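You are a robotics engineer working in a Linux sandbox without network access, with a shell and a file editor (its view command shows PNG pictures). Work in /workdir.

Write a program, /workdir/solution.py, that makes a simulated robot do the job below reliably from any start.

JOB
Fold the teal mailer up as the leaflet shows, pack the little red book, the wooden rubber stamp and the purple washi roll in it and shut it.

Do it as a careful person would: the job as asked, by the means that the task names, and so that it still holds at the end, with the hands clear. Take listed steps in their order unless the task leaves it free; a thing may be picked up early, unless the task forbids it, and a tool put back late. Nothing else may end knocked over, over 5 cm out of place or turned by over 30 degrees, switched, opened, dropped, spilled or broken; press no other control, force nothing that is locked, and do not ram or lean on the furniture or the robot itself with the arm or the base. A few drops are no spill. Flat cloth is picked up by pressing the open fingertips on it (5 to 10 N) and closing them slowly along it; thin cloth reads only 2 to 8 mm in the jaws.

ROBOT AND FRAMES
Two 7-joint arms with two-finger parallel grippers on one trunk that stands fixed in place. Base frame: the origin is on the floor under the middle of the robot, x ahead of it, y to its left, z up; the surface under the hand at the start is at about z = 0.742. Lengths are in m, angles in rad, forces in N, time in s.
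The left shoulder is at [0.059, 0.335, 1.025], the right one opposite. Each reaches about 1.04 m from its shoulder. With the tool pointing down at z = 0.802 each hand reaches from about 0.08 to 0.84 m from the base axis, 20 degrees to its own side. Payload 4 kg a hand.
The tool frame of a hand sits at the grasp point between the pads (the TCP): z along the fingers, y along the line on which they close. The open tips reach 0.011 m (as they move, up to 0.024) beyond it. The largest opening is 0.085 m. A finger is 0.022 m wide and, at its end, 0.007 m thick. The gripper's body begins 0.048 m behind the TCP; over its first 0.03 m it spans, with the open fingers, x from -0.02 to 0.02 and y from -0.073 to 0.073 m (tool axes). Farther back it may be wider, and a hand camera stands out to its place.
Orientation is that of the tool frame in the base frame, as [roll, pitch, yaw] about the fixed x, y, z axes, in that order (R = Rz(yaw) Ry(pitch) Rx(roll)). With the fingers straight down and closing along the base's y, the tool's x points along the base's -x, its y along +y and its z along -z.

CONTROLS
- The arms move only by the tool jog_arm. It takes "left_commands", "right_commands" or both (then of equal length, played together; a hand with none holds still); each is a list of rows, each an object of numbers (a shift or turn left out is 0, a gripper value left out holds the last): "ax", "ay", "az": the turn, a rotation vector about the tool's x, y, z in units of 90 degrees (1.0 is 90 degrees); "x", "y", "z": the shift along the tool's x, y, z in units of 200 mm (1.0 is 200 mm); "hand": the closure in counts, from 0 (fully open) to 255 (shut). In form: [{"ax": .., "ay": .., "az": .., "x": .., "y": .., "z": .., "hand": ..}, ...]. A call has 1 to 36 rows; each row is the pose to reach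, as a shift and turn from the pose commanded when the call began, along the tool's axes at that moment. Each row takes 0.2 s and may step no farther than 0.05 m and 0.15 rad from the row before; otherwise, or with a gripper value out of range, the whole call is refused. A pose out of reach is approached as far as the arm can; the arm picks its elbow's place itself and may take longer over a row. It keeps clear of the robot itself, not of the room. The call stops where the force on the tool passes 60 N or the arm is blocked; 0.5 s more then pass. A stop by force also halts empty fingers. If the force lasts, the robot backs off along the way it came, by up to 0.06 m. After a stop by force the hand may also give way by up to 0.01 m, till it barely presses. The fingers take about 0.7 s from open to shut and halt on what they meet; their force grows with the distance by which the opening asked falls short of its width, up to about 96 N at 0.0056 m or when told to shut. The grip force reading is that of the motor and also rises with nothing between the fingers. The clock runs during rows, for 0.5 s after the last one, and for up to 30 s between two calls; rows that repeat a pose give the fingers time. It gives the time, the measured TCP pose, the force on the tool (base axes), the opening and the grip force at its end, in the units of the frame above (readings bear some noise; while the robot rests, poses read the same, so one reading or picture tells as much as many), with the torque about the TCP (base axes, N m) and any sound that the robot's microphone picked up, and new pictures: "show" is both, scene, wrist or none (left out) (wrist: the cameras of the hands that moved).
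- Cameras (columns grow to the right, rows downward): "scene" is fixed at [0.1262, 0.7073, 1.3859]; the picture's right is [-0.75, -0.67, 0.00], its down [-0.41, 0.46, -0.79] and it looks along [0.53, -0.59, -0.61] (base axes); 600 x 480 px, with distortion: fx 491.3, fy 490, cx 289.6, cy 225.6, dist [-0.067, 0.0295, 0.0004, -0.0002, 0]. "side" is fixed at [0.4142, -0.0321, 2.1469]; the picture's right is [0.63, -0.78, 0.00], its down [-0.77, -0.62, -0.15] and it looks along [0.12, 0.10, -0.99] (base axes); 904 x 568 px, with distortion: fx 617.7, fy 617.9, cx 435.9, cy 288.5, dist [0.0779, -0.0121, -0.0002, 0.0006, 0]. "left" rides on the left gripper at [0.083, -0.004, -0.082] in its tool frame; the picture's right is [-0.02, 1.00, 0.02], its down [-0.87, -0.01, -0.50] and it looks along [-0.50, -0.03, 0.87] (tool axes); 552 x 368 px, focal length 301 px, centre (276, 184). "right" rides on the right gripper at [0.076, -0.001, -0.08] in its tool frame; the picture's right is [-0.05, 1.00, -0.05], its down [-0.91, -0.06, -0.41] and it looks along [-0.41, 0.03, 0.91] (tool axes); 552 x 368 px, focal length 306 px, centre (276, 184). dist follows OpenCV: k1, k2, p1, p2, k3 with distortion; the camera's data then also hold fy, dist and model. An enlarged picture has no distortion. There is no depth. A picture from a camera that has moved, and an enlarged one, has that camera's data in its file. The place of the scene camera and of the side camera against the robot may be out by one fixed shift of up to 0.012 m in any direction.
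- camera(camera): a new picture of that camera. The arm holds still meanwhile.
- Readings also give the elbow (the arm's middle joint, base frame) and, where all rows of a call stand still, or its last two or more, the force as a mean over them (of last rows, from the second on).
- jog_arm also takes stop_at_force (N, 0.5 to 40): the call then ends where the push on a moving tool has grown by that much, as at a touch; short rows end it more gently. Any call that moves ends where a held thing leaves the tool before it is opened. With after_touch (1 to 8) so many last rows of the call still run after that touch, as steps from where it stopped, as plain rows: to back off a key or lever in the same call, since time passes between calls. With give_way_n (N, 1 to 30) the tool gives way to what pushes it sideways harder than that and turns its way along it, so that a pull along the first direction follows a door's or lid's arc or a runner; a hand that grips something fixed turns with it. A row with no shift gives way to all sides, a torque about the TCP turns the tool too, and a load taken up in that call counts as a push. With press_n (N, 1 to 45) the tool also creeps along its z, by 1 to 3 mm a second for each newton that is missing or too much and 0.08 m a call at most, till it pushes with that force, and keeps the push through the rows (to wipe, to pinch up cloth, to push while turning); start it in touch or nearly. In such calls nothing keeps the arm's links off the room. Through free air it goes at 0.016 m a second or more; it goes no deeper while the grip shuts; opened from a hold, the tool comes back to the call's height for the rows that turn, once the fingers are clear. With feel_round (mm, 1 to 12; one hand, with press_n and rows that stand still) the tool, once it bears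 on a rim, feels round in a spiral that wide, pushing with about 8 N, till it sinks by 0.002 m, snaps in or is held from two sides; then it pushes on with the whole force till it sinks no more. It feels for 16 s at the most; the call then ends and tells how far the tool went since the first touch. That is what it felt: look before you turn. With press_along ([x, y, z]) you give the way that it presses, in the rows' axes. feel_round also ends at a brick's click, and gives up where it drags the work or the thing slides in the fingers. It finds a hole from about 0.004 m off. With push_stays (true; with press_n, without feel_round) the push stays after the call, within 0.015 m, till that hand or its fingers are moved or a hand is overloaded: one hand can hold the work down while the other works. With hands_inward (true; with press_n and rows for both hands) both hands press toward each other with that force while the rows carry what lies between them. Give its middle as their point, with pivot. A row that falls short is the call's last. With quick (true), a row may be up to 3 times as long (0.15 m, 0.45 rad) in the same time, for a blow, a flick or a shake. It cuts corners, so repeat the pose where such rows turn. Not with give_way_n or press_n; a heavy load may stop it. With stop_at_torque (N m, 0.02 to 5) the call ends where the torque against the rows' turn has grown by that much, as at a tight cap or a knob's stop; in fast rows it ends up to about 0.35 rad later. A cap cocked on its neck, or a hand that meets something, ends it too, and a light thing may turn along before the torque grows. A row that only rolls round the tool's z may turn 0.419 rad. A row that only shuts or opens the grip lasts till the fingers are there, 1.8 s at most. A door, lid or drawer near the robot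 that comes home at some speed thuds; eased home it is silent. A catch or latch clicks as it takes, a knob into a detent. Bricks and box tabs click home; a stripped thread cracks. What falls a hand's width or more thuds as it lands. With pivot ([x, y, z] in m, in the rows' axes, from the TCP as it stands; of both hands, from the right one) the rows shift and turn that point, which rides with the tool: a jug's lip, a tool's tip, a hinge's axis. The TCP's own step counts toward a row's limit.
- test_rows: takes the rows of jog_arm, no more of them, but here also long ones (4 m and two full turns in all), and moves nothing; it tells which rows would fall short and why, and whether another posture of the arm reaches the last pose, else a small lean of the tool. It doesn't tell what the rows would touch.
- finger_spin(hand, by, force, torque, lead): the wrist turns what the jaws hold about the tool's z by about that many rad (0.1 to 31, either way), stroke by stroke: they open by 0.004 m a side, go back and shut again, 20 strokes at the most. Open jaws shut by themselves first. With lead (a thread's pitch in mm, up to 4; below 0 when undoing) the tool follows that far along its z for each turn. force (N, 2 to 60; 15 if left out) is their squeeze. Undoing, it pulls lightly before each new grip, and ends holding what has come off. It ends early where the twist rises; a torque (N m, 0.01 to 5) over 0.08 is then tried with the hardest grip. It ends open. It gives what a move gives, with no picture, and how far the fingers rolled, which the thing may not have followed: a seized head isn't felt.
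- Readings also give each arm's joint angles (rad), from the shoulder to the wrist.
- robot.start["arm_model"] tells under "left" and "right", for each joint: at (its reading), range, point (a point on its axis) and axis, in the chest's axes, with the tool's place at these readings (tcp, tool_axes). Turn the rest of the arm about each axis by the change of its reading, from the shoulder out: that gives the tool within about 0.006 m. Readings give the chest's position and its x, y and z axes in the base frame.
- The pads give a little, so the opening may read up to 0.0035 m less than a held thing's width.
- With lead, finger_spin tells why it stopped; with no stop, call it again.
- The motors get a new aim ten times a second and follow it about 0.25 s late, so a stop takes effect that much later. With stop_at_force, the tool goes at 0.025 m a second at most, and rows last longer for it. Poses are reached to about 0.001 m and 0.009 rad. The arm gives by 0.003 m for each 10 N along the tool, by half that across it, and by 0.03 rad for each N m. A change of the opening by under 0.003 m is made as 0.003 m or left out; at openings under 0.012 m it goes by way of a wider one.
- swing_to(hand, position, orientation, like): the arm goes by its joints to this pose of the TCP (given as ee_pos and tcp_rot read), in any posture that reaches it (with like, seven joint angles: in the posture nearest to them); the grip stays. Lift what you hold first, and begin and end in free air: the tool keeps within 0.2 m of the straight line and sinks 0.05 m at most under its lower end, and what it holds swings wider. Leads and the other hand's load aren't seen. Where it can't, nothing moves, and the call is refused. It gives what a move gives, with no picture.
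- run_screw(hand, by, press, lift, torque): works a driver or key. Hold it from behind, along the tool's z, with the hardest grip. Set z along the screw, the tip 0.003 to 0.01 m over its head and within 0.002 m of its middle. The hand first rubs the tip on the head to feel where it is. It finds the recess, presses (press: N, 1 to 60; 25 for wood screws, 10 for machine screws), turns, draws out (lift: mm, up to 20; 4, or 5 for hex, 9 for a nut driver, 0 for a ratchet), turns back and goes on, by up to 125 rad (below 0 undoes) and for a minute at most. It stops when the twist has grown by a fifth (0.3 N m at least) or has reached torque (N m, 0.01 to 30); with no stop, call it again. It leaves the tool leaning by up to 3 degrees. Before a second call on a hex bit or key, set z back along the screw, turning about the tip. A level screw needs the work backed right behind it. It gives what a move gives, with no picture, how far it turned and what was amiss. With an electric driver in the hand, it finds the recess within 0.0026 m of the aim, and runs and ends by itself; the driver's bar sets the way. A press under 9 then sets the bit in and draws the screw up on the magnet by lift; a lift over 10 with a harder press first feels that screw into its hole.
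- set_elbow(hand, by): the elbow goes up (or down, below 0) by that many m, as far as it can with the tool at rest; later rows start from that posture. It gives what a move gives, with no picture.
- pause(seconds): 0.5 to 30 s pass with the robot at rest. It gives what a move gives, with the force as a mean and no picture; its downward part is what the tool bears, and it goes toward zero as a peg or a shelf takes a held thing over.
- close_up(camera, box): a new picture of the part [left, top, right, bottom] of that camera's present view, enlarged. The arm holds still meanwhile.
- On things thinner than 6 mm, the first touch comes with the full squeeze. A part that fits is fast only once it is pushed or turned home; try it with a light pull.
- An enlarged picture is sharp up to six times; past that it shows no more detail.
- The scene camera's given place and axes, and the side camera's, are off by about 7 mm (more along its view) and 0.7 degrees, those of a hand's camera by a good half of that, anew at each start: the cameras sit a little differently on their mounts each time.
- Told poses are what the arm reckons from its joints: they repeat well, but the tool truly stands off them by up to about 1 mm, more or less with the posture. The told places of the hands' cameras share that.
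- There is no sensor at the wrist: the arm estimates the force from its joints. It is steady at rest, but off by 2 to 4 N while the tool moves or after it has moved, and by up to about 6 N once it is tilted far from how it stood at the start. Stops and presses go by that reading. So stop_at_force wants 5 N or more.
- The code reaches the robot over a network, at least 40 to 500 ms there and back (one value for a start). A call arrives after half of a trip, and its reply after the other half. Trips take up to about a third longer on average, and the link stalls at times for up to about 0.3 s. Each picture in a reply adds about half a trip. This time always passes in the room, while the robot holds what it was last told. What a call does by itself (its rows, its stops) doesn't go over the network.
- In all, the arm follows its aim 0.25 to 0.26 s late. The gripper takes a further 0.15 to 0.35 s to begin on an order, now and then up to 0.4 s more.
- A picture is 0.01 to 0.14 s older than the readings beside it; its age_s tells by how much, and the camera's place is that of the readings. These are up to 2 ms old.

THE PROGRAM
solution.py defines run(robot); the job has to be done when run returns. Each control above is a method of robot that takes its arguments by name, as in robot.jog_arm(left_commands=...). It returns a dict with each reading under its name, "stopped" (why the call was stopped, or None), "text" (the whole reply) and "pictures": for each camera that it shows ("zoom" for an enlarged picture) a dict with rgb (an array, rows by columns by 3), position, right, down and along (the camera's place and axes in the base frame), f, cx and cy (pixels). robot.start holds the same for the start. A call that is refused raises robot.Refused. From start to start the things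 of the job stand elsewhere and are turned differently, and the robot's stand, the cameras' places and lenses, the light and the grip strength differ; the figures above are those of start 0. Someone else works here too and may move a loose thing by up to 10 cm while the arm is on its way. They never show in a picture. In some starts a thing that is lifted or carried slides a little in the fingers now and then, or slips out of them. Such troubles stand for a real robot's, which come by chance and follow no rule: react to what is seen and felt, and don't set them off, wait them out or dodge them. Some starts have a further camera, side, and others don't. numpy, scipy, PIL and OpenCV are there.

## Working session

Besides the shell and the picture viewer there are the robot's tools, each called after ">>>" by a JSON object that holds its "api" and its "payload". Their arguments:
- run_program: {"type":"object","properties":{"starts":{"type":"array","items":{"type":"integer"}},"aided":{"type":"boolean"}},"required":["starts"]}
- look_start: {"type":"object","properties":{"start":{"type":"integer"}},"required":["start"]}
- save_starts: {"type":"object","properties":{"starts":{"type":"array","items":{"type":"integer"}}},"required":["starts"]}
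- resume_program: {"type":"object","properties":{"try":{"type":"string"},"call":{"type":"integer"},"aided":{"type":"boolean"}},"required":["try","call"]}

Start 0 reads:
clock: 0.0
left_ee_pos: [0.503, 0.2062, 1.0081]
left_tcp_rot: [-3.14, 0.001, 3.142]
left_wrist_force: [0.0, 0.0, 0.0]
left_wrist_torque: [0.0, 0.0, 0.0]
left_gripper_width: 0.0851
left_gripper_force: 0.1
left_joint angles: [-0.204, 0.494, -0.747, 1.473, 0.34, 1.306, 2.569]
left_elbow: [0.25, 0.3769, 1.3969]
right_ee_pos: [0.485, -0.2459, 1.0526]
right_tcp_rot: [-3.14, 0.002, 3.142]
right_wrist_force: [0.0, 0.0, 0.0]
right_wrist_torque: [0.0, 0.0, 0.0]
right_gripper_width: 0.0851
right_gripper_force: 0.0
right_joint angles: [-0.539, 0.588, -1.271, 1.449, 0.562, 1.508, 2.426]
right_elbow: [0.2509, -0.4562, 1.378]
chest position: [-0.0001, -0.0, 1.0247]
chest axes: [[1.0, -0.0002, 0.0], [0.0002, 1.0, 0.0], [0.0, 0.0, 1.0]]
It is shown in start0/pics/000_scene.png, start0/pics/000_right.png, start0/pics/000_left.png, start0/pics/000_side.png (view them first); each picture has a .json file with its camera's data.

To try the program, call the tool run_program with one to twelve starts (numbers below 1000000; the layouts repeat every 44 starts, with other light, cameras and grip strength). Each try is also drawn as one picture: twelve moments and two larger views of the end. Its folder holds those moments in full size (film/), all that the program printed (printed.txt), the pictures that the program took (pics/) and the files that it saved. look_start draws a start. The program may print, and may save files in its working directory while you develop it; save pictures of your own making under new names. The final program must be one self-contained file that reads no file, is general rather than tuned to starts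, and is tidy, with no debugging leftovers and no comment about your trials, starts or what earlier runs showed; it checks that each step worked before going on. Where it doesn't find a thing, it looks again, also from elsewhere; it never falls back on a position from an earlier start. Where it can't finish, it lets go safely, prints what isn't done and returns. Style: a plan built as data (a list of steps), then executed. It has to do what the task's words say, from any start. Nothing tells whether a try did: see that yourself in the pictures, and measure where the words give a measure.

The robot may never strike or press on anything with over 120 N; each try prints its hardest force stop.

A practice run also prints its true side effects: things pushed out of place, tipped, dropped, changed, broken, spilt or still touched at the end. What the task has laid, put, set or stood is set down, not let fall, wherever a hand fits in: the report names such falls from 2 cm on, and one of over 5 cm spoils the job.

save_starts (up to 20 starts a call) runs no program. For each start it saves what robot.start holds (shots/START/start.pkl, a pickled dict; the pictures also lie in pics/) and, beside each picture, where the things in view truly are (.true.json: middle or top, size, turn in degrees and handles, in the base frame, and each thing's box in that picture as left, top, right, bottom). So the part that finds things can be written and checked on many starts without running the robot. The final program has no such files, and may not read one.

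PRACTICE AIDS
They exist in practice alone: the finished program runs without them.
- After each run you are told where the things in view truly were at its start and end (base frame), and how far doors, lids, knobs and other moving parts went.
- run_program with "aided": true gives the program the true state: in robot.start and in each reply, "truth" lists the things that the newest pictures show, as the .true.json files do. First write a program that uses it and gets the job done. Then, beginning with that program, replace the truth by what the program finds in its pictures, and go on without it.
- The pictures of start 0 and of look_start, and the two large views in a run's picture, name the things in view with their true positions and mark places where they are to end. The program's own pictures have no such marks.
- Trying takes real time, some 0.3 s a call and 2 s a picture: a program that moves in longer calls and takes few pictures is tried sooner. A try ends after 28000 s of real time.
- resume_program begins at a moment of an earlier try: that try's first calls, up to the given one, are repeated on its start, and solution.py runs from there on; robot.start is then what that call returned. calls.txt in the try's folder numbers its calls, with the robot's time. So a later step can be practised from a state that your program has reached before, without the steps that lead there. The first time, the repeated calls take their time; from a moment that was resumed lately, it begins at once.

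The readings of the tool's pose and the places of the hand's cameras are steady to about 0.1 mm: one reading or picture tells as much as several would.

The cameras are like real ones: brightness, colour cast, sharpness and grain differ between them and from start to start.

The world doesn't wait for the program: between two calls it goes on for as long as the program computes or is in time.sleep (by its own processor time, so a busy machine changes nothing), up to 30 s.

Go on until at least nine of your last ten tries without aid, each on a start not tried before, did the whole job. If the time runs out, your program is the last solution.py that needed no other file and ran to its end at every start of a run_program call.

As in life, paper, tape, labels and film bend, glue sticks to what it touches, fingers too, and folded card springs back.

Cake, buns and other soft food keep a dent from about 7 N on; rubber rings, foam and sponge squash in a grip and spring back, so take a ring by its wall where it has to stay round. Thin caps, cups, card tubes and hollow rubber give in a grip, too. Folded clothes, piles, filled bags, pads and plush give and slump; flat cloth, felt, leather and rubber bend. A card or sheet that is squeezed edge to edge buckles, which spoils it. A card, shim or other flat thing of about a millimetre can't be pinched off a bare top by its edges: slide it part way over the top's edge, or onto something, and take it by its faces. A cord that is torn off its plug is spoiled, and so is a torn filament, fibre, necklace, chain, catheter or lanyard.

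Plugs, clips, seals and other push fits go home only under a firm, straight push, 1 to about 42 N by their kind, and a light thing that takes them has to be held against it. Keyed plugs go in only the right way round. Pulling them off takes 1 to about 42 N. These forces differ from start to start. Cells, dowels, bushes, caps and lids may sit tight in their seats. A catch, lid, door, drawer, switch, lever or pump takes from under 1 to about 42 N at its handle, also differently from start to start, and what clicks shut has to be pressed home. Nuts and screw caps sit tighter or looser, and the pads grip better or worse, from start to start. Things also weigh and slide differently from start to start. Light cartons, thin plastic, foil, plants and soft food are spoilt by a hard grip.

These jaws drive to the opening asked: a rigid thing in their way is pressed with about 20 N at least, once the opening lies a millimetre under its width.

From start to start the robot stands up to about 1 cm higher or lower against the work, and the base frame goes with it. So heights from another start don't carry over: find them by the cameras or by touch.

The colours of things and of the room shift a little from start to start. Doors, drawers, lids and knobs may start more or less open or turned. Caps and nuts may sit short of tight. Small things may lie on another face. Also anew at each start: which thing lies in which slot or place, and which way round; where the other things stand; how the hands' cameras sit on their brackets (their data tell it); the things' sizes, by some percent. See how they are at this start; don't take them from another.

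```bash
cd /workdir; ls -laR . | head -50; nproc; free -g; python3 -c "import cv2, numpy, scipy; print(cv2.__version__, numpy.__version__, scipy.__version__)"; for f in start0/pics/*.json; do echo $f; cat $f; echo; done
```

```text
.:
total 16
drwxr-xr-x  4 agent agent 4096 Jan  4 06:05 .
drwxr-xr-x 22 root  root  4096 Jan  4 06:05 ..
drwxr-xr-x  2 agent agent 4096 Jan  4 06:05 pics
drwxr-xr-x  3 agent agent 4096 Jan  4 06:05 start0

./pics:
total 8
drwxr-xr-x 2 agent agent 4096 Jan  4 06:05 .
drwxr-xr-x 4 agent agent 4096 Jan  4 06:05 ..

./start0:
total 12
drwxr-xr-x 3 agent agent 4096 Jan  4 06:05 .
drwxr-xr-x 4 agent agent 4096 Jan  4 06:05 ..
drwxr-xr-x 2 agent agent 4096 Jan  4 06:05 pics

./start0/pics:
total 1612
drwxr-xr-x 2 agent agent   4096 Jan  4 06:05 .
drwxr-xr-x 3 agent agent   4096 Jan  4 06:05 ..
-rw-r--r-- 1 agent agent    199 Jan  1  1970 000_left.json
-rw-r--r-- 1 agent agent 262975 Jan  1  1970 000_left.png
-rw-r--r-- 1 agent agent    198 Jan  1  1970 000_right.json
-rw-r--r-- 1 agent agent 268801 Jan  1  1970 000_right.png
-rw-r--r-- 1 agent agent    275 Jan  1  1970 000_scene.json
-rw-r--r-- 1 agent agent 408490 Jan  1  1970 000_scene.png
-rw-r--r-- 1 agent agent    278 Jan  1  1970 000_side.json
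-rw-r--r-- 1 agent agent 676960 Jan  1  1970 000_side.png
2
               total        used        free      shared  buff/cache   available
Mem:               3           0           3           0           0           3
Swap:              0           0           0
4.12.0 2.3.5 1.16.1
start0/pics/000_left.json
{"position": [0.4186, 0.2027, 1.0896], "right": [0.0222, 0.9996, -0.0199], "down": [0.8672, -0.0093, 0.4979], "along": [0.4975, -0.0283, -0.867], "f": 301.3, "cx": 276.0, "cy": 184.0, "age_s": 0.024}
start0/pics/000_right.json
{"position": [0.4085, -0.2464, 1.1335], "right": [0.0458, 0.9975, 0.0535], "down": [0.9096, -0.0638, 0.4106], "along": [0.413, 0.0298, -0.9102], "f": 305.7, "cx": 276.0, "cy": 184.0, "age_s": 0.036}
start0/pics/000_scene.json
{"position": [0.1262, 0.7073, 1.3859], "right": [-0.7463, -0.6656, 0.0], "down": [-0.4081, 0.4576, -0.79], "along": [0.5258, -0.5896, -0.6131], "f": 491.3, "cx": 289.6, "cy": 225.6, "fy": 490.0, "dist": [-0.067, 0.0295, 0.0004, -0.0002, 0], "model": "radial", "age_s": 0.045}
start0/pics/000_side.json
{"position": [0.4142, -0.0321, 2.1469], "right": [0.6266, -0.7794, 0.0], "down": [-0.7702, -0.6193, -0.1525], "along": [0.1188, 0.0955, -0.9883], "f": 617.7, "cx": 435.9, "cy": 288.5, "fy": 617.9, "dist": [0.0779, -0.0121, -0.0002, 0.0006, 0], "model": "radial", "age_s": 0.028}
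```

View /workdir/start0/pics/000_scene.png

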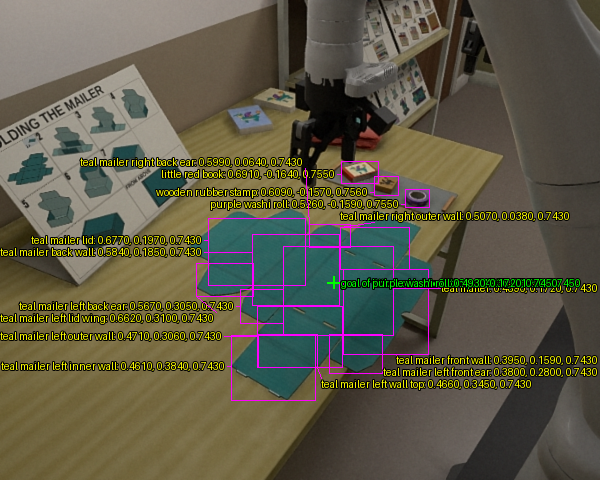

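View /workdir/start0/pics/000_side.png

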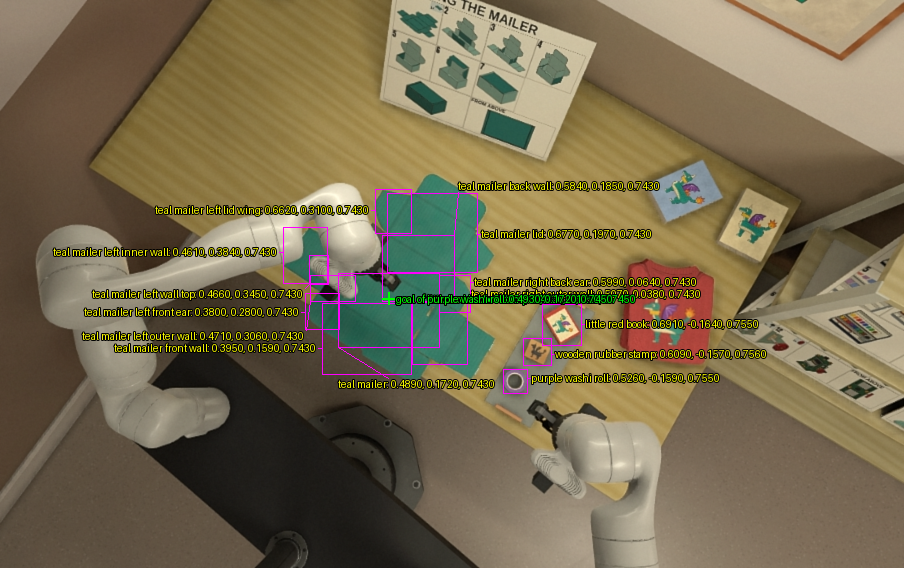

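View /workdir/start0/pics/000_left.png

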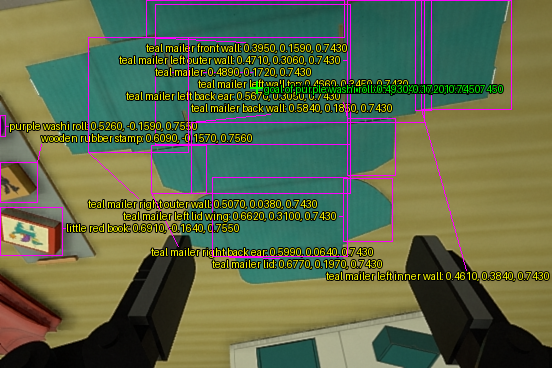

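View /workdir/start0/pics/000_right.png

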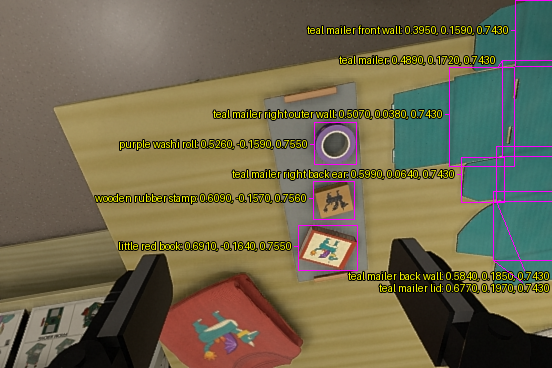

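>>> {"api": "save_starts", "payload": {"starts": [0,1,2,3,4,5,6,7,8,9,10,11,12,13,14,15,16,17,18,19]}}

```text
shots/0: start.pkl, pics/000_scene.true.json, pics/000_right.true.json, pics/000_left.true.json, pics/000_side.true.json
shots/1: start.pkl, pics/000_scene.true.json, pics/000_right.true.json, pics/000_left.true.json, pics/000_side.true.json
shots/2: start.pkl, pics/000_scene.true.json, pics/000_right.true.json, pics/000_left.true.json, pics/000_side.true.json
shots/3: start.pkl, pics/000_scene.true.json, pics/000_right.true.json, pics/000_left.true.json, pics/000_side.true.json
shots/4: start.pkl, pics/000_scene.true.json, pics/000_right.true.json, pics/000_left.true.json, pics/000_side.true.json
shots/5: start.pkl, pics/000_scene.true.json, pics/000_right.true.json, pics/000_left.true.json, pics/000_side.true.json
shots/6: start.pkl, pics/000_scene.true.json, pics/000_right.true.json, pics/000_left.true.json, pics/000_side.true.json
shots/7: start.pkl, pics/000_scene.true.json, pics/000_right.true.json, pics/000_left.true.json, pics/000_side.true.json
shots/8: start.pkl, pics/000_scene.true.json, pics/000_right.true.json, pics/000_left.true.json, pics/000_side.true.json
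shots/9: start.pkl, pics/000_scene.true.json, pics/000_right.true.json, pics/000_left.true.json, pics/000_side.true.json
shots/10: start.pkl, pics/000_scene.true.json, pics/000_right.true.json, pics/000_left.true.json, pics/000_side.true.json
shots/11: start.pkl, pics/000_scene.true.json, pics/000_right.true.json, pics/000_left.true.json, pics/000_side.true.json
shots/12: start.pkl, pics/000_scene.true.json, pics/000_right.true.json, pics/000_left.true.json, pics/000_side.true.json
shots/13: start.pkl, pics/000_scene.true.json, pics/000_right.true.json, pics/000_left.true.json, pics/000_side.true.json
shots/14: start.pkl, pics/000_scene.true.json, pics/000_right.true.json, pics/000_left.true.json, pics/000_side.true.json
shots/15: start.pkl, pics/000_scene.true.json, pics/000_right.true.json, pics/000_left.true.json, pics/000_side.true.json
shots/16: start.pkl, pics/000_scene.true.json, pics/000_right.true.json, pics/000_left.true.json, pics/000_side.true.json
shots/17: start.pkl, pics/000_scene.true.json, pics/000_right.true.json, pics/000_left.true.json, pics/000_side.true.json
shots/18: start.pkl, pics/000_scene.true.json, pics/000_right.true.json, pics/000_left.true.json, pics/000_side.true.json
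shots/19: start.pkl, pics/000_scene.true.json, pics/000_right.true.json, pics/000_left.true.json, pics/000_side.true.json
```

```bash
cd /workdir; ls shots/0 shots/0/pics; cat shots/0/pics/000_side.true.json; echo; python3 -c "
import pickle
d=pickle.load(open('shots/0/start.pkl','rb'))
for k,v in d.items():
    if k!='pictures': print(k, v)
print({k:list(v.keys()) for k,v in d['pictures'].items()})
"
```

```text
shots/0:
pics
start.pkl

shots/0/pics:
000_left.json
000_left.png
000_left.true.json
000_right.json
000_right.png
000_right.true.json
000_scene.json
000_scene.png
000_scene.true.json
000_side.json
000_side.png
000_side.true.json
{"time_s": 0.0, "things": [{"name": "teal mailer", "centre": [0.489, 0.172, 0.743], "size": [0.196, 0.118, 0.003], "yaw": -82.0, "tilt": 0, "foot_top_z": [0.742, 0.745], "box": [338, 273, 439, 347]}, {"name": "little red book", "centre": [0.691, -0.164, 0.755], "size": [0.074, 0.054, 0.015], "yaw": -112.0, "tilt": 0, "foot_top_z": [0.747, 0.763], "box": [542, 304, 581, 345]}, {"name": "teal mailer inside", "top": [0.493, 0.172, 0.745], "size": [0.152, 0.091], "yaw": -82.0}, {"name": "wooden rubber stamp", "centre": [0.609, -0.157, 0.756], "size": [0.048, 0.042, 0.017], "yaw": -76.0, "tilt": 0, "foot_top_z": [0.747, 0.764], "box": [523, 338, 551, 365]}, {"name": "purple washi roll", "centre": [0.526, -0.159, 0.755], "size": [0.052, 0.052, 0.015], "yaw": 110.0, "tilt": 0, "foot_top_z": [0.747, 0.762], "box": [503, 369, 527, 393]}, {"name": "teal mailer back wall", "centre": [0.584, 0.185, 0.743], "moves": "turns", "axis": [0.13, -0.99, 0.0], "pivot": [0.548, 0.18, 0.743], "now": -0.0, "shut_open": [90.0, 0.0], "box": [382, 235, 454, 301]}, {"name": "teal mailer left outer wall", "centre": [0.471, 0.306, 0.743], "moves": "turns", "axis":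 [0.99, 0.13, 0.0], "pivot": [0.476, 0.269, 0.743], "now": -0.0, "shut_open": [90.0, 0.0], "box": [310, 275, 355, 301]}, {"name": "teal mailer left back ear", "centre": [0.567, 0.305, 0.743], "handles": [[0.56, 0.325, 0.743]], "moves": "turns", "axis": [0.99, 0.13, 0.0], "pivot": [0.572, 0.279, 0.743], "now": 0.0, "shut_open": [90.0, 0.0]}, {"name": "teal mailer front wall", "centre": [0.395, 0.159, 0.743], "moves": "turns", "axis": [-0.13, 0.99, 0.0], "pivot": [0.431, 0.164, 0.743], "now": -0.0, "shut_open": [90.0, 0.0], "box": [322, 303, 411, 374]}, {"name": "teal mailer left front ear", "centre": [0.38, 0.28, 0.743], "handles": [[0.381, 0.301, 0.743]], "moves": "turns", "axis": [0.99, 0.13, 0.0], "pivot": [0.381, 0.253, 0.743], "now": -0.0, "shut_open": [90.0, 0.0], "box": [305, 293, 339, 329]}, {"name": "teal mailer left wall top", "centre": [0.466, 0.345, 0.743], "moves": "turns", "axis": [0.99, 0.13, 0.0], "pivot": [0.467, 0.342, 0.743], "now": 0.0, "shut_open": [90.0, 0.0], "box": [309, 255, 328, 284]}, {"name": "teal mailer right outer wall", "centre": [0.507, 0.038, 0.743], "moves": "turns", "axis": [-0.99, -0.13, 0.0], "pivot": [0.502, 0.075, 0.743], "now": -0.0, "shut_open": [90.0, 0.0], "box": [412, 302, 467, 364]}, {"name": "teal mailer right back ear", "centre": [0.599, 0.064, 0.743], "handles": [[0.598, 0.043, 0.743]], "moves": "turns", "axis": [-0.99, -0.13, 0.0], "pivot": [0.597, 0.091, 0.743], "now": 0.0, "shut_open": [90.0, 0.0], "box": [439, 275, 470, 312]}, {"name": "teal mailer lid", "centre": [0.677, 0.197, 0.743], "moves": "turns", "axis": [0.13, -0.99, 0.0], "pivot": [0.62, 0.19, 0.743], "now": -0.0, "shut_open": [90.0, 0.0], "box": [387, 193, 477, 272]}, {"name": "teal mailer left inner wall", "centre": [0.461, 0.384, 0.743], "handles": [[0.457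, 0.412, 0.743]], "moves": "turns", "axis": [0.99, 0.13, 0.0], "pivot": [0.466, 0.348, 0.743], "now": 0.0, "shut_open": [90.0, 0.0], "box": [283, 227, 327, 283]}, {"name": "teal mailer left lid wing", "centre": [0.662, 0.31, 0.743], "handles": [[0.669, 0.34, 0.743]], "moves": "turns", "axis": [0.99, 0.13, 0.0], "pivot": [0.664, 0.283, 0.743], "now": 0.0, "shut_open": [90.0, 0.0], "box": [375, 189, 411, 233]}]}
stopped None
text clock: 0.0
left_ee_pos: [0.503, 0.2062, 1.0081]
left_tcp_rot: [-3.14, 0.001, 3.142]
left_wrist_force: [0.0, 0.0, 0.0]
left_wrist_torque: [0.0, 0.0, 0.0]
left_gripper_width: 0.0851
left_gripper_force: 0.1
left_joint angles: [-0.204, 0.494, -0.747, 1.473, 0.34, 1.306, 2.569]
left_elbow: [0.25, 0.3769, 1.3969]
right_ee_pos: [0.485, -0.2459, 1.0526]
right_tcp_rot: [-3.14, 0.002, 3.142]
right_wrist_force: [0.0, 0.0, 0.0]
right_wrist_torque: [0.0, 0.0, 0.0]
right_gripper_width: 0.0851
right_gripper_force: 0.0
right_joint angles: [-0.539, 0.588, -1.271, 1.449, 0.562, 1.508, 2.426]
right_elbow: [0.2509, -0.4562, 1.378]
chest position: [-0.0001, -0.0, 1.0247]
chest axes: [[1.0, -0.0002, 0.0], [0.0002, 1.0, 0.0], [0.0, 0.0, 1.0]]
clock 0.0
left_ee_pos [0.503, 0.2062, 1.0081]
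left_tcp_rot [-3.14, 0.001, 3.142]
left_wrist_force [0.0, 0.0, 0.0]
left_wrist_torque [0.0, 0.0, 0.0]
left_gripper_width 0.0851
left_gripper_force 0.1
left_joint angles [-0.204, 0.494, -0.747, 1.473, 0.34, 1.306, 2.569]
left_elbow [0.25, 0.3769, 1.3969]
right_ee_pos [0.485, -0.2459, 1.0526]
right_tcp_rot [-3.14, 0.002, 3.142]
right_wrist_force [0.0, 0.0, 0.0]
right_wrist_torque [0.0, 0.0, 0.0]
right_gripper_width 0.0851
right_gripper_force 0.0
right_joint angles [-0.539, 0.588, -1.271, 1.449, 0.562, 1.508, 2.426]
right_elbow [0.2509, -0.4562, 1.378]
chest position [-0.0001, -0.0, 1.0247]
chest axes [[1.0, -0.0002, 0.0], [0.0002, 1.0, 0.0], [0.0, 0.0, 1.0]]
arm_model {'left': {'at': [-0.20438, 0.49428, -0.7477, 1.47271, 0.34034, 1.30638, 2.56947], 'range': [[-3.05433, 3.05433], [-2.19911, 2.19911], [-3.05433, 3.05433], [0.03491, 2.53073], [-3.05433, 3.05433], [-2.04204, 2.04204], [-3.05433, 3.05433]], 'point': [[0.06, 0.33, -0.1284], [0.0589, 0.3353, 0.0], [0.1553, 0.3618, 0.1852], [0.2503, 0.3767, 0.3725], [0.4167, 0.2624, 0.3204], [0.5026, 0.2068, 0.2928], [0.5027, 0.2065, 0.1254]], 'axis': [[0.0, 0.0, -1.0], [-0.203, 0.9792, 0.0], [0.4645, 0.0963, 0.8803], [0.4372, 0.8395, -0.3225], [0.8119, -0.5227, -0.2599], [0.5413, 0.8409, -0.0002], [0.0012, -0.001, -1.0]], 'slides': [False, False, False, False, False, False, False], 'tcp': [0.5029, 0.2064, -0.0167], 'tool_axes': [[-1.0, -0.0002, -0.0012], [-0.0002, 1.0, -0.001], [0.0012, -0.001, -1.0]]}, 'right': {'at': [-0.53861, 0.58853, -1.27112, 1.4488, 0.56235, 1.50831, 2.42671], 'range': [[-3.05433, 3.05433], [-2.19911, 2.19911], [-3.05433, 3.05433], [0.03491, 2.53073], [-3.05433, 3.05433], [-2.04204, 2.04204], [-3.05433, 3.05433]], 'point': [[0.06, -0.33, -0.1284], [0.0572, -0.3346, 0.0], [0.1542, -0.4, 0.175], [0.2511, -0.4557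, 0.3534], [0.4048, -0.315, 0.3439], [0.4845, -0.2456, 0.3374], [0.4848, -0.2456, 0.17]], 'axis': [[0.0, 0.0, 1.0], [0.5129, 0.8585, 0.0], [-0.4765, 0.2847, -0.8318], [-0.5308, 0.661, 0.5304], [-0.7536, -0.6544, 0.0614], [-0.6558, 0.755, -0.0022], [-0.0022, 0.001, 1.0]], 'slides': [False, False, False, False, False, False, False], 'tcp': [0.4851, -0.2458, 0.0279], 'tool_axes': [[-1.0, -0.0003, -0.0022], [-0.0003, 1.0, -0.001], [0.0022, -0.001, -1.0]]}}
{'scene': ['position', 'right', 'down', 'along', 'f', 'cx', 'cy', 'fy', 'dist', 'model', 'age_s', 'rgb'], 'right': ['position', 'right', 'down', 'along', 'f', 'cx', 'cy', 'age_s', 'rgb'], 'left': ['position', 'right', 'down', 'along', 'f', 'cx', 'cy', 'age_s', 'rgb'], 'side': ['position', 'right', 'down', 'along', 'f', 'cx', 'cy', 'fy', 'dist', 'model', 'age_s', 'rgb']}
```

View /workdir/shots/0/pics/000_scene.png

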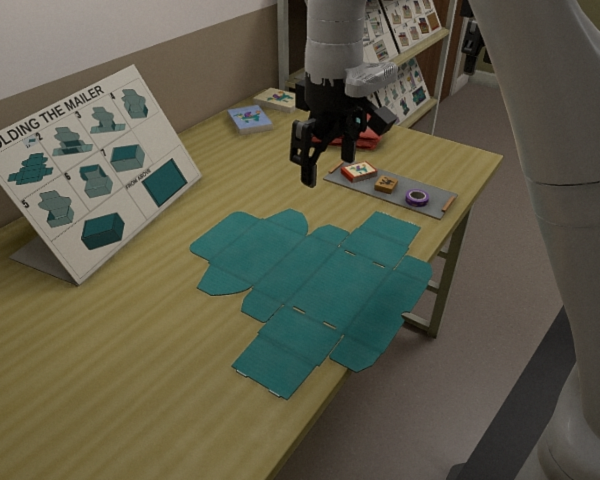

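```bash
cd /workdir; cat > /tmp/m.py <<'E'
import cv2, numpy as np, json, glob, pickle
ims=[cv2.resize(cv2.imread(f'shots/{i}/pics/000_scene.png'),(480,384)) for i in range(20)]
cv2.imwrite('/tmp/m1.png',np.vstack([np.hstack(ims[i*4:i*4+4]) for i in range(3)]))
cv2.imwrite('/tmp/m2.png',np.vstack([np.hstack(ims[i*4:i*4+4]) for i in range(3,5)]))
for i in range(20):
    T={}
    for f in glob.glob(f'shots/{i}/pics/*.true.json'):
        for t in json.load(open(f))['things']: T[t['name']]=t
    d=pickle.load(open(f'shots/{i}/start.pkl','rb'))
    print(i,list(d['pictures']), d['left_ee_pos'],d['right_ee_pos'], d['pictures']['scene']['position'])
    for n in ['teal mailer','little red book','wooden rubber stamp','purple washi roll']:
        t=T.get(n)
        if t: print('   ',n,t['centre'],t['size'],t['yaw'],t['tilt'],t['foot_top_z'])
    if i<2: print(list(T))
E
python3 /tmp/m.py
```

```text
0 ['scene', 'right', 'left', 'side'] [0.503, 0.2062, 1.0081] [0.485, -0.2459, 1.0526] [0.1262 0.7073 1.3859]
    teal mailer [0.489, 0.172, 0.743] [0.196, 0.118, 0.003] -82.0 0 [0.742, 0.745]
    little red book [0.691, -0.164, 0.755] [0.074, 0.054, 0.015] -112.0 0 [0.747, 0.763]
    wooden rubber stamp [0.609, -0.157, 0.756] [0.048, 0.042, 0.017] -76.0 0 [0.747, 0.764]
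    purple washi roll [0.526, -0.159, 0.755] [0.052, 0.052, 0.015] 110.0 0 [0.747, 0.762]
['teal mailer', 'little red book', 'teal mailer inside', 'wooden rubber stamp', 'purple washi roll', 'teal mailer back wall', 'teal mailer left outer wall', 'teal mailer left back ear', 'teal mailer front wall', 'teal mailer left front ear', 'teal mailer left wall top', 'teal mailer right outer wall', 'teal mailer right back ear', 'teal mailer lid', 'teal mailer left inner wall', 'teal mailer left lid wing']
1 ['scene', 'right', 'left', 'side'] [0.4935, 0.3328, 1.0146] [0.5081, -0.1927, 0.9817] [0.2833 0.7899 1.4463]
    teal mailer [0.36, 0.229, 0.746] [0.196, 0.118, 0.003] -94.0 0 [0.744, 0.747]
    little red book [0.622, -0.112, 0.758] [0.072, 0.053, 0.015] -27.0 0 [0.75, 0.765]
    wooden rubber stamp [0.436, -0.136, 0.759] [0.048, 0.042, 0.017] -70.0 0 [0.75, 0.767]
    purple washi roll [0.531, -0.139, 0.759] [0.045, 0.045, 0.017] -78.0 0 [0.75, 0.767]
['teal mailer', 'little red book', 'teal mailer inside', 'wooden rubber stamp', 'purple washi roll', 'order board', 'teal mailer left back ear', 'teal mailer left lid wing', 'folded red t-shirt', 'teal mailer back wall', 'teal mailer left outer wall', 'teal mailer lid', 'teal mailer left wall top', 'teal mailer left inner wall', 'teal mailer tuck flap']
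2 ['scene', 'right', 'left', 'side'] [0.4762, 0.4594, 1.0847] [0.532, -0.1117, 1.0121] [ 0.3984 -0.5144  1.4029]
    teal mailer [0.419, 0.356, 0.742] [0.196, 0.118, 0.003] -47.0 0 [0.741, 0.744]
    little red book [0.657, -0.078, 0.754] [0.071, 0.052, 0.015] -87.0 0 [0.746, 0.762]
    wooden rubber stamp [0.58, -0.057, 0.755] [0.048, 0.042, 0.017] -4.0 0 [0.746, 0.763]
    purple washi roll [0.468, -0.072, 0.755] [0.051, 0.051, 0.017] 87.0 0 [0.746, 0.763]
3 ['scene', 'right', 'left', 'side'] [0.4591, 0.2915, 1.0635] [0.447, -0.1077, 1.0731] [0.0656 0.8361 1.4367]
    teal mailer [0.447, 0.3, 0.739] [0.196, 0.118, 0.003] -115.0 0 [0.737, 0.74]
    little red book [0.57, -0.097, 0.751] [0.078, 0.057, 0.015] -175.0 0 [0.743, 0.759]
    wooden rubber stamp [0.481, -0.113, 0.752] [0.048, 0.042, 0.017] 85.0 0 [0.743, 0.76]
    purple washi roll [0.397, -0.117, 0.752] [0.051, 0.051, 0.017] 18.0 0 [0.743, 0.76]
4 ['scene', 'right', 'left', 'side'] [0.5028, 0.2071, 1.0351] [0.5099, -0.1878, 1.0298] [0.9651 0.6004 1.5545]
    teal mailer [0.499, 0.203, 0.739] [0.196, 0.118, 0.003] -116.0 0 [0.738, 0.741]
    little red book [0.529, -0.239, 0.751] [0.079, 0.058, 0.015] 22.0 0 [0.744, 0.759]
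    wooden rubber stamp [0.439, -0.234, 0.752] [0.048, 0.042, 0.017] 65.0 0 [0.744, 0.761]
    purple washi roll [0.37, -0.235, 0.751] [0.052, 0.052, 0.016] -155.0 0 [0.744, 0.759]
5 ['scene', 'right', 'left', 'side'] [0.4665, 0.2771, 1.0818] [0.4525, -0.0807, 1.0767] [ 0.3577 -0.5578  1.5044]
    teal mailer [0.394, 0.298, 0.747] [0.196, 0.118, 0.003] -110.0 0 [0.745, 0.748]
    little red book [0.528, -0.17, 0.759] [0.08, 0.059, 0.015] 85.0 0 [0.751, 0.766]
    wooden rubber stamp [0.442, -0.129, 0.76] [0.048, 0.042, 0.017] 106.0 0 [0.751, 0.768]
    purple washi roll [0.344, -0.139, 0.759] [0.045, 0.045, 0.016] 135.0 0 [0.751, 0.767]
6 ['scene', 'right', 'left', 'side'] [0.4848, 0.2449, 1.0093] [0.5077, -0.1944, 0.9681] [0.1276 0.685  1.4463]
    teal mailer [0.488, 0.225, 0.735] [0.196, 0.118, 0.003] -90.0 0 [0.733, 0.736]
    little red book [0.645, -0.223, 0.747] [0.076, 0.056, 0.016] 87.0 0 [0.739, 0.755]
    wooden rubber stamp [0.557, -0.21, 0.748] [0.048, 0.042, 0.017] 165.0 0 [0.739, 0.756]
    purple washi roll [0.483, -0.219, 0.748] [0.051, 0.051, 0.017] -2.0 0 [0.739, 0.757]
7 ['scene', 'right', 'left', 'side'] [0.4282, 0.1677, 1.0751] [0.4769, -0.2614, 0.9986] [ 0.0956 -0.3915  1.5833]
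    teal mailer [0.412, 0.214, 0.746] [0.196, 0.118, 0.003] -77.0 0 [0.745, 0.748]
    little red book [0.519, -0.209, 0.759] [0.076, 0.056, 0.017] 142.0 0 [0.751, 0.768]
    wooden rubber stamp [0.43, -0.226, 0.759] [0.048, 0.042, 0.017] 111.0 0 [0.751, 0.768]
    purple washi roll [0.345, -0.231, 0.759] [0.048, 0.048, 0.016] -171.0 0 [0.751, 0.767]
8 ['scene', 'right', 'left', 'side'] [0.4774, 0.258, 1.0473] [0.5084, -0.1922, 0.9715] [0.0335 0.6742 1.4462]
    teal mailer [0.394, 0.217, 0.737] [0.196, 0.118, 0.003] -81.0 0 [0.736, 0.739]
    little red book [0.635, -0.159, 0.749] [0.08, 0.059, 0.015] -172.0 0 [0.742, 0.757]
    wooden rubber stamp [0.552, -0.196, 0.75] [0.048, 0.042, 0.017] -78.0 0 [0.742, 0.759]
    purple washi roll [0.479, -0.192, 0.749] [0.052, 0.052, 0.015] -158.0 0 [0.742, 0.757]
9 ['scene', 'right', 'left', 'side'] [0.4804, 0.2538, 1.082] [0.5157, -0.1717, 1.0222] [-0.0758 -0.4222  1.9107]
    teal mailer [0.42, 0.274, 0.744] [0.196, 0.118, 0.003] -61.0 0 [0.742, 0.745]
    little red book [0.546, -0.142, 0.756] [0.081, 0.059, 0.016] -148.0 0 [0.748, 0.764]
    wooden rubber stamp [0.436, -0.144, 0.757] [0.048, 0.042, 0.017] 117.0 0 [0.748, 0.765]
    purple washi roll [0.368, -0.183, 0.756] [0.05, 0.05, 0.015] -52.0 0 [0.748, 0.763]
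10 ['scene', 'right', 'left', 'side'] [0.4326, 0.3289, 1.0873] [0.5272, -0.1325, 1.0159] [-0.0319 -0.2608  1.3527]
    teal mailer [0.549, 0.338, 0.745] [0.196, 0.118, 0.003] -120.0 0 [0.744, 0.747]
    little red book [0.617, -0.069, 0.757] [0.075, 0.055, 0.015] 22.0 0 [0.75, 0.765]
    wooden rubber stamp [0.54, -0.074, 0.758] [0.048, 0.042, 0.017] -66.0 0 [0.75, 0.767]
    purple washi roll [0.43, -0.046, 0.758] [0.045, 0.045, 0.017] -7.0 0 [0.75, 0.767]
11 ['scene', 'right', 'left', 'side'] [0.5049, 0.2011, 0.9767] [0.5096, -0.1876, 1.0219] [0.3769 0.7261 1.6036]
    teal mailer [0.436, 0.256, 0.737] [0.196, 0.118, 0.003] -58.0 0 [0.735, 0.738]
    little red book [0.542, -0.22, 0.749] [0.081, 0.059, 0.017] -13.0 0 [0.741, 0.758]
    wooden rubber stamp [0.461, -0.191, 0.75] [0.048, 0.042, 0.017] -37.0 0 [0.741, 0.758]
    purple washi roll [0.369, -0.2, 0.749] [0.049, 0.049, 0.016] -20.0 0 [0.741, 0.758]
12 ['scene', 'right', 'left', 'side'] [0.4934, 0.2277, 1.013] [0.4463, -0.1143, 1.07] [0.2668 0.6659 1.6205]
    teal mailer [0.499, 0.275, 0.742] [0.196, 0.118, 0.003] -54.0 0 [0.74, 0.743]
    little red book [0.536, -0.2, 0.754] [0.082, 0.06, 0.016] -96.0 0 [0.746, 0.762]
    wooden rubber stamp [0.47, -0.193, 0.755] [0.048, 0.042, 0.017] 90.0 0 [0.746, 0.763]
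    purple washi roll [0.409, -0.179, 0.754] [0.045, 0.045, 0.015] -54.0 0 [0.746, 0.762]
13 ['scene', 'right', 'left', 'side'] [0.4924, 0.2308, 0.9865] [0.5188, -0.1601, 0.9937] [0.2511 0.7481 1.4374]
    teal mailer [0.49, 0.216, 0.737] [0.196, 0.118, 0.003] -94.0 0 [0.736, 0.739]
    little red book [0.613, -0.203, 0.75] [0.072, 0.053, 0.016] 12.0 0 [0.742, 0.758]
    wooden rubber stamp [0.537, -0.206, 0.75] [0.048, 0.042, 0.017] 94.0 0 [0.742, 0.759]
    purple washi roll [0.471, -0.174, 0.75] [0.052, 0.052, 0.015] 130.0 0 [0.742, 0.757]
14 ['scene', 'right', 'left', 'side'] [0.4406, 0.1319, 1.0781] [0.4311, -0.1609, 1.0596] [0.3859 0.6459 1.623 ]
    teal mailer [0.502, 0.198, 0.75] [0.196, 0.118, 0.003] -75.0 0 [0.748, 0.751]
    little red book [0.587, -0.233, 0.763] [0.076, 0.056, 0.017] -137.0 0 [0.755, 0.771]
    wooden rubber stamp [0.43, -0.217, 0.763] [0.048, 0.042, 0.017] -148.0 0 [0.755, 0.772]
    purple washi roll [0.5, -0.249, 0.763] [0.049, 0.049, 0.017] -170.0 0 [0.755, 0.771]
15 ['scene', 'right', 'left', 'side'] [0.4816, 0.2519, 1.0716] [0.4999, -0.2131, 1.0169] [-0.0072 -0.3615  1.5397]
    teal mailer [0.433, 0.219, 0.745] [0.196, 0.118, 0.003] -113.0 0 [0.743, 0.746]
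    little red book [0.491, -0.195, 0.757] [0.075, 0.055, 0.015] -137.0 0 [0.75, 0.765]
    wooden rubber stamp [0.404, -0.219, 0.758] [0.048, 0.042, 0.017] 100.0 0 [0.75, 0.767]
    purple washi roll [0.323, -0.184, 0.757] [0.049, 0.049, 0.015] -97.0 0 [0.75, 0.765]
16 ['scene', 'right', 'left', 'side'] [0.4906, 0.2342, 1.0033] [0.4988, -0.2153, 0.9836] [0.0789 0.7293 1.4369]
    teal mailer [0.496, 0.224, 0.745] [0.196, 0.118, 0.003] -95.0 0 [0.743, 0.746]
    little red book [0.649, -0.167, 0.757] [0.074, 0.054, 0.016] -172.0 0 [0.749, 0.765]
    wooden rubber stamp [0.567, -0.193, 0.758] [0.048, 0.042, 0.017] 50.0 0 [0.749, 0.766]
    purple washi roll [0.487, -0.179, 0.758] [0.047, 0.047, 0.017] -75.0 0 [0.749, 0.766]
17 ['scene', 'right', 'left', 'side'] [0.4714, 0.2707, 1.0553] [0.4492, -0.0971, 1.0667] [ 0.4262 -0.661   1.3497]
    teal mailer [0.342, 0.246, 0.737] [0.196, 0.118, 0.003] -99.0 0 [0.735, 0.738]
    little red book [0.489, -0.152, 0.749] [0.077, 0.056, 0.016] -51.0 0 [0.741, 0.757]
    wooden rubber stamp [0.403, -0.179, 0.75] [0.048, 0.042, 0.017] 101.0 0 [0.741, 0.758]
    purple washi roll [0.338, -0.152, 0.75] [0.045, 0.045, 0.017] 165.0 0 [0.741, 0.758]
18 ['scene', 'right', 'left', 'side'] [0.4964, 0.223, 1.0268] [0.5106, -0.1856, 0.9923] [0.3542 0.7837 1.42  ]
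    teal mailer [0.576, 0.203, 0.75] [0.196, 0.118, 0.003] -114.0 0 [0.748, 0.751]
    little red book [0.661, -0.212, 0.762] [0.079, 0.058, 0.016] -91.0 0 [0.755, 0.77]
    wooden rubber stamp [0.589, -0.181, 0.763] [0.048, 0.042, 0.017] 118.0 0 [0.755, 0.772]
    purple washi roll [0.515, -0.177, 0.762] [0.047, 0.047, 0.015] -175.0 0 [0.755, 0.77]
19 ['scene', 'right', 'left', 'side'] [0.4991, 0.2153, 1.0266] [0.434, -0.1505, 1.0521] [0.1166 0.8116 1.427 ]
    teal mailer [0.447, 0.197, 0.748] [0.196, 0.118, 0.003] -101.0 0 [0.746, 0.749]
    little red book [0.518, -0.193, 0.761] [0.075, 0.055, 0.016] 11.0 0 [0.753, 0.769]
    wooden rubber stamp [0.434, -0.196, 0.761] [0.048, 0.042, 0.017] -85.0 0 [0.753, 0.77]
    purple washi roll [0.362, -0.186, 0.76] [0.052, 0.052, 0.015] -4.0 0 [0.753, 0.768]
```

View /tmp/m1.png

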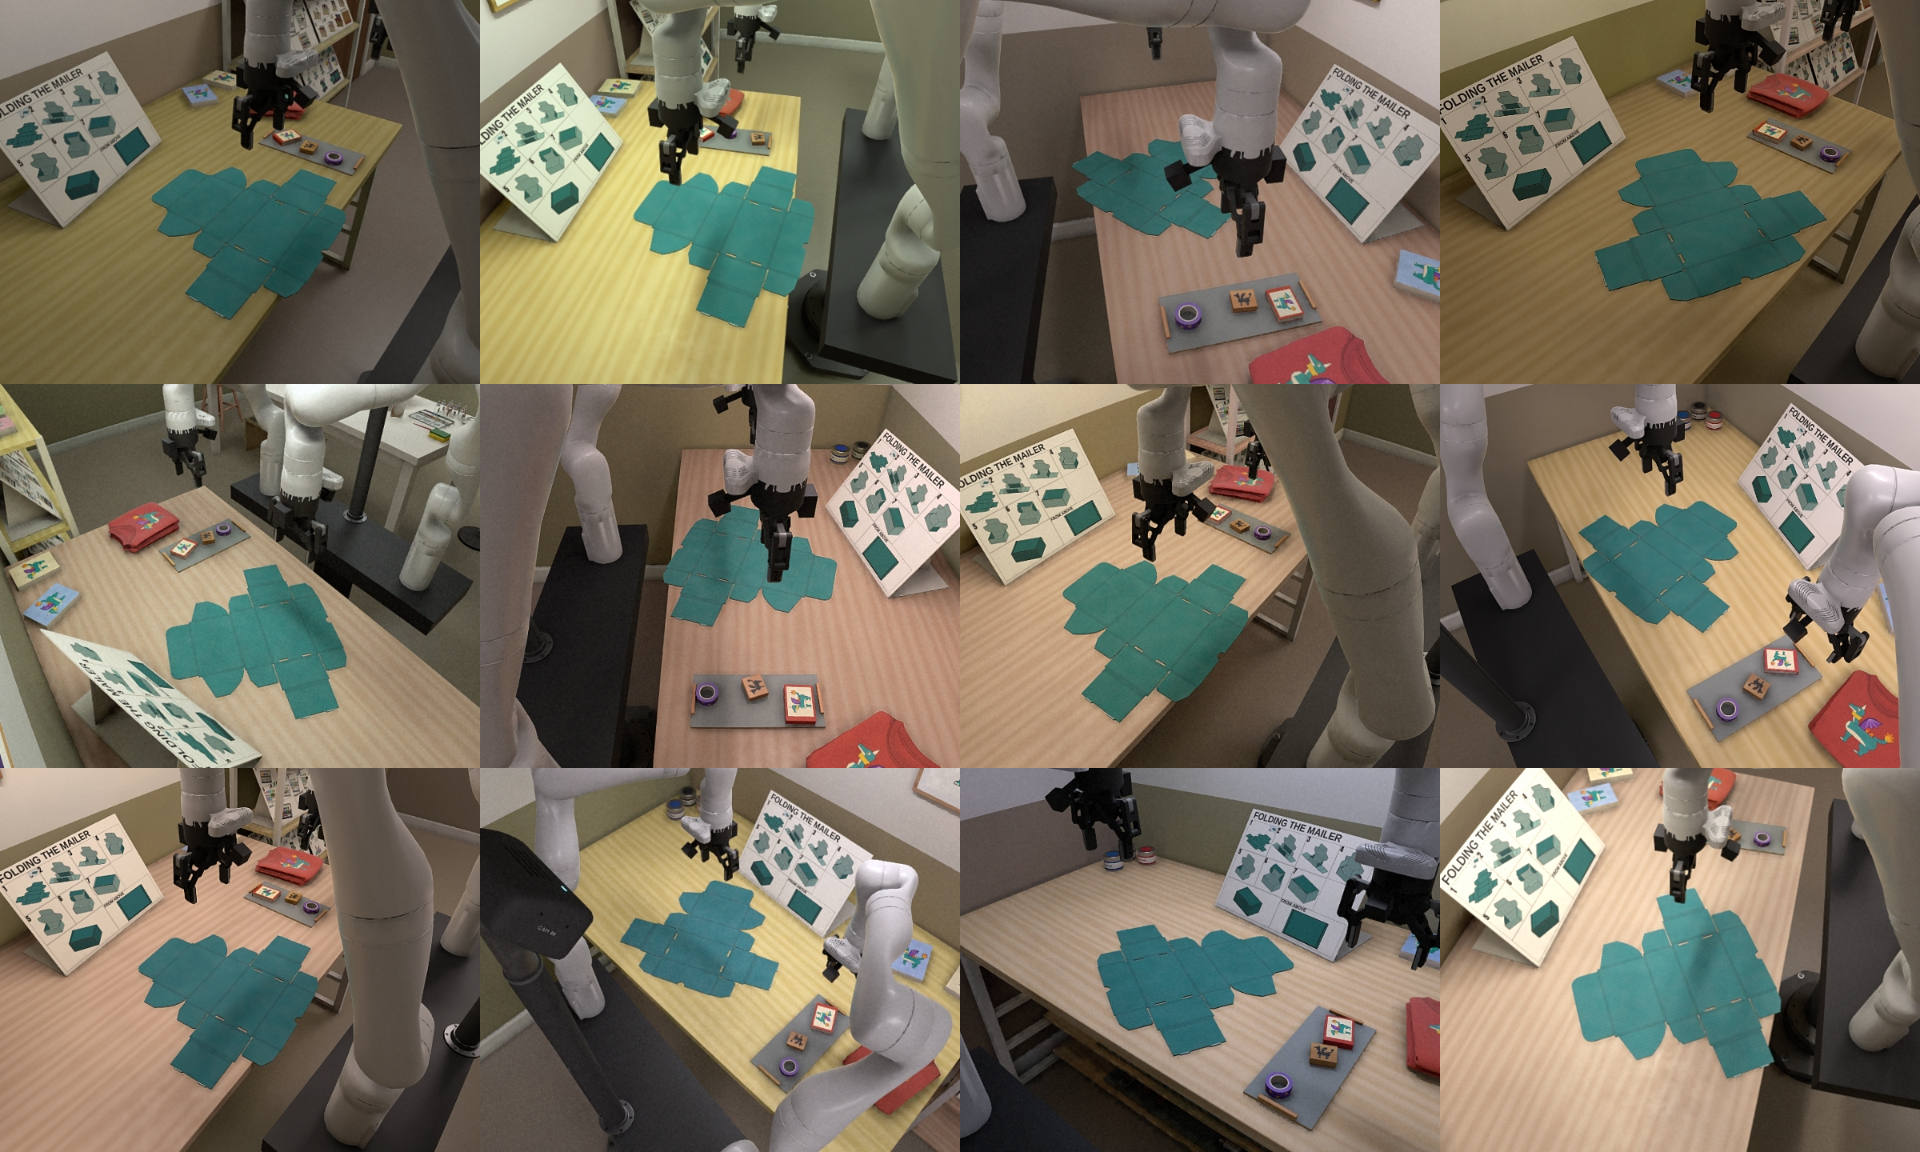

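```bash
cd /workdir; cat > solution.py <<'E'
import numpy as np, cv2, pickle
def run(robot):
    print([m for m in dir(robot) if not m.startswith('_')])
    r=robot.close_up(camera='scene', box=[370,90,600,274])
    print(r['text'])
    r=robot.close_up(camera='scene', box=[370,110,500,214])
    r=robot.close_up(camera='scene', box=[470,110,600,214])
    r=robot.close_up(camera='scene', box=[370,170,500,274])
    r=robot.close_up(camera='scene', box=[450,170,600,290])
    r=robot.camera(camera='left')
    print(r['text'])
    print(r.keys())
    print(robot.start.get('truth'))
    print(r.get('truth'))
E
```

```text
(no output)
```

View /workdir/shots/10/pics/000_scene.png

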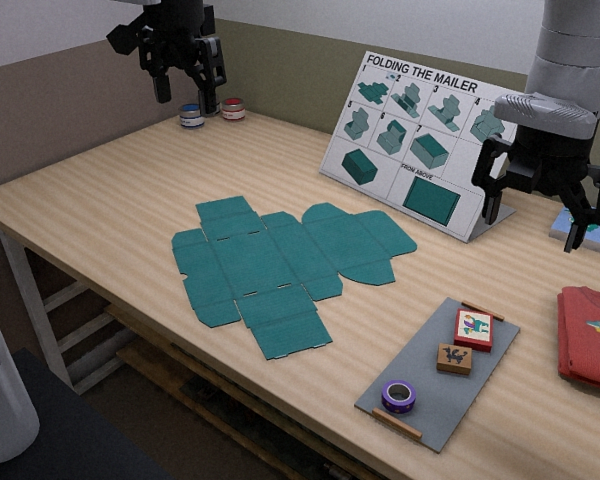

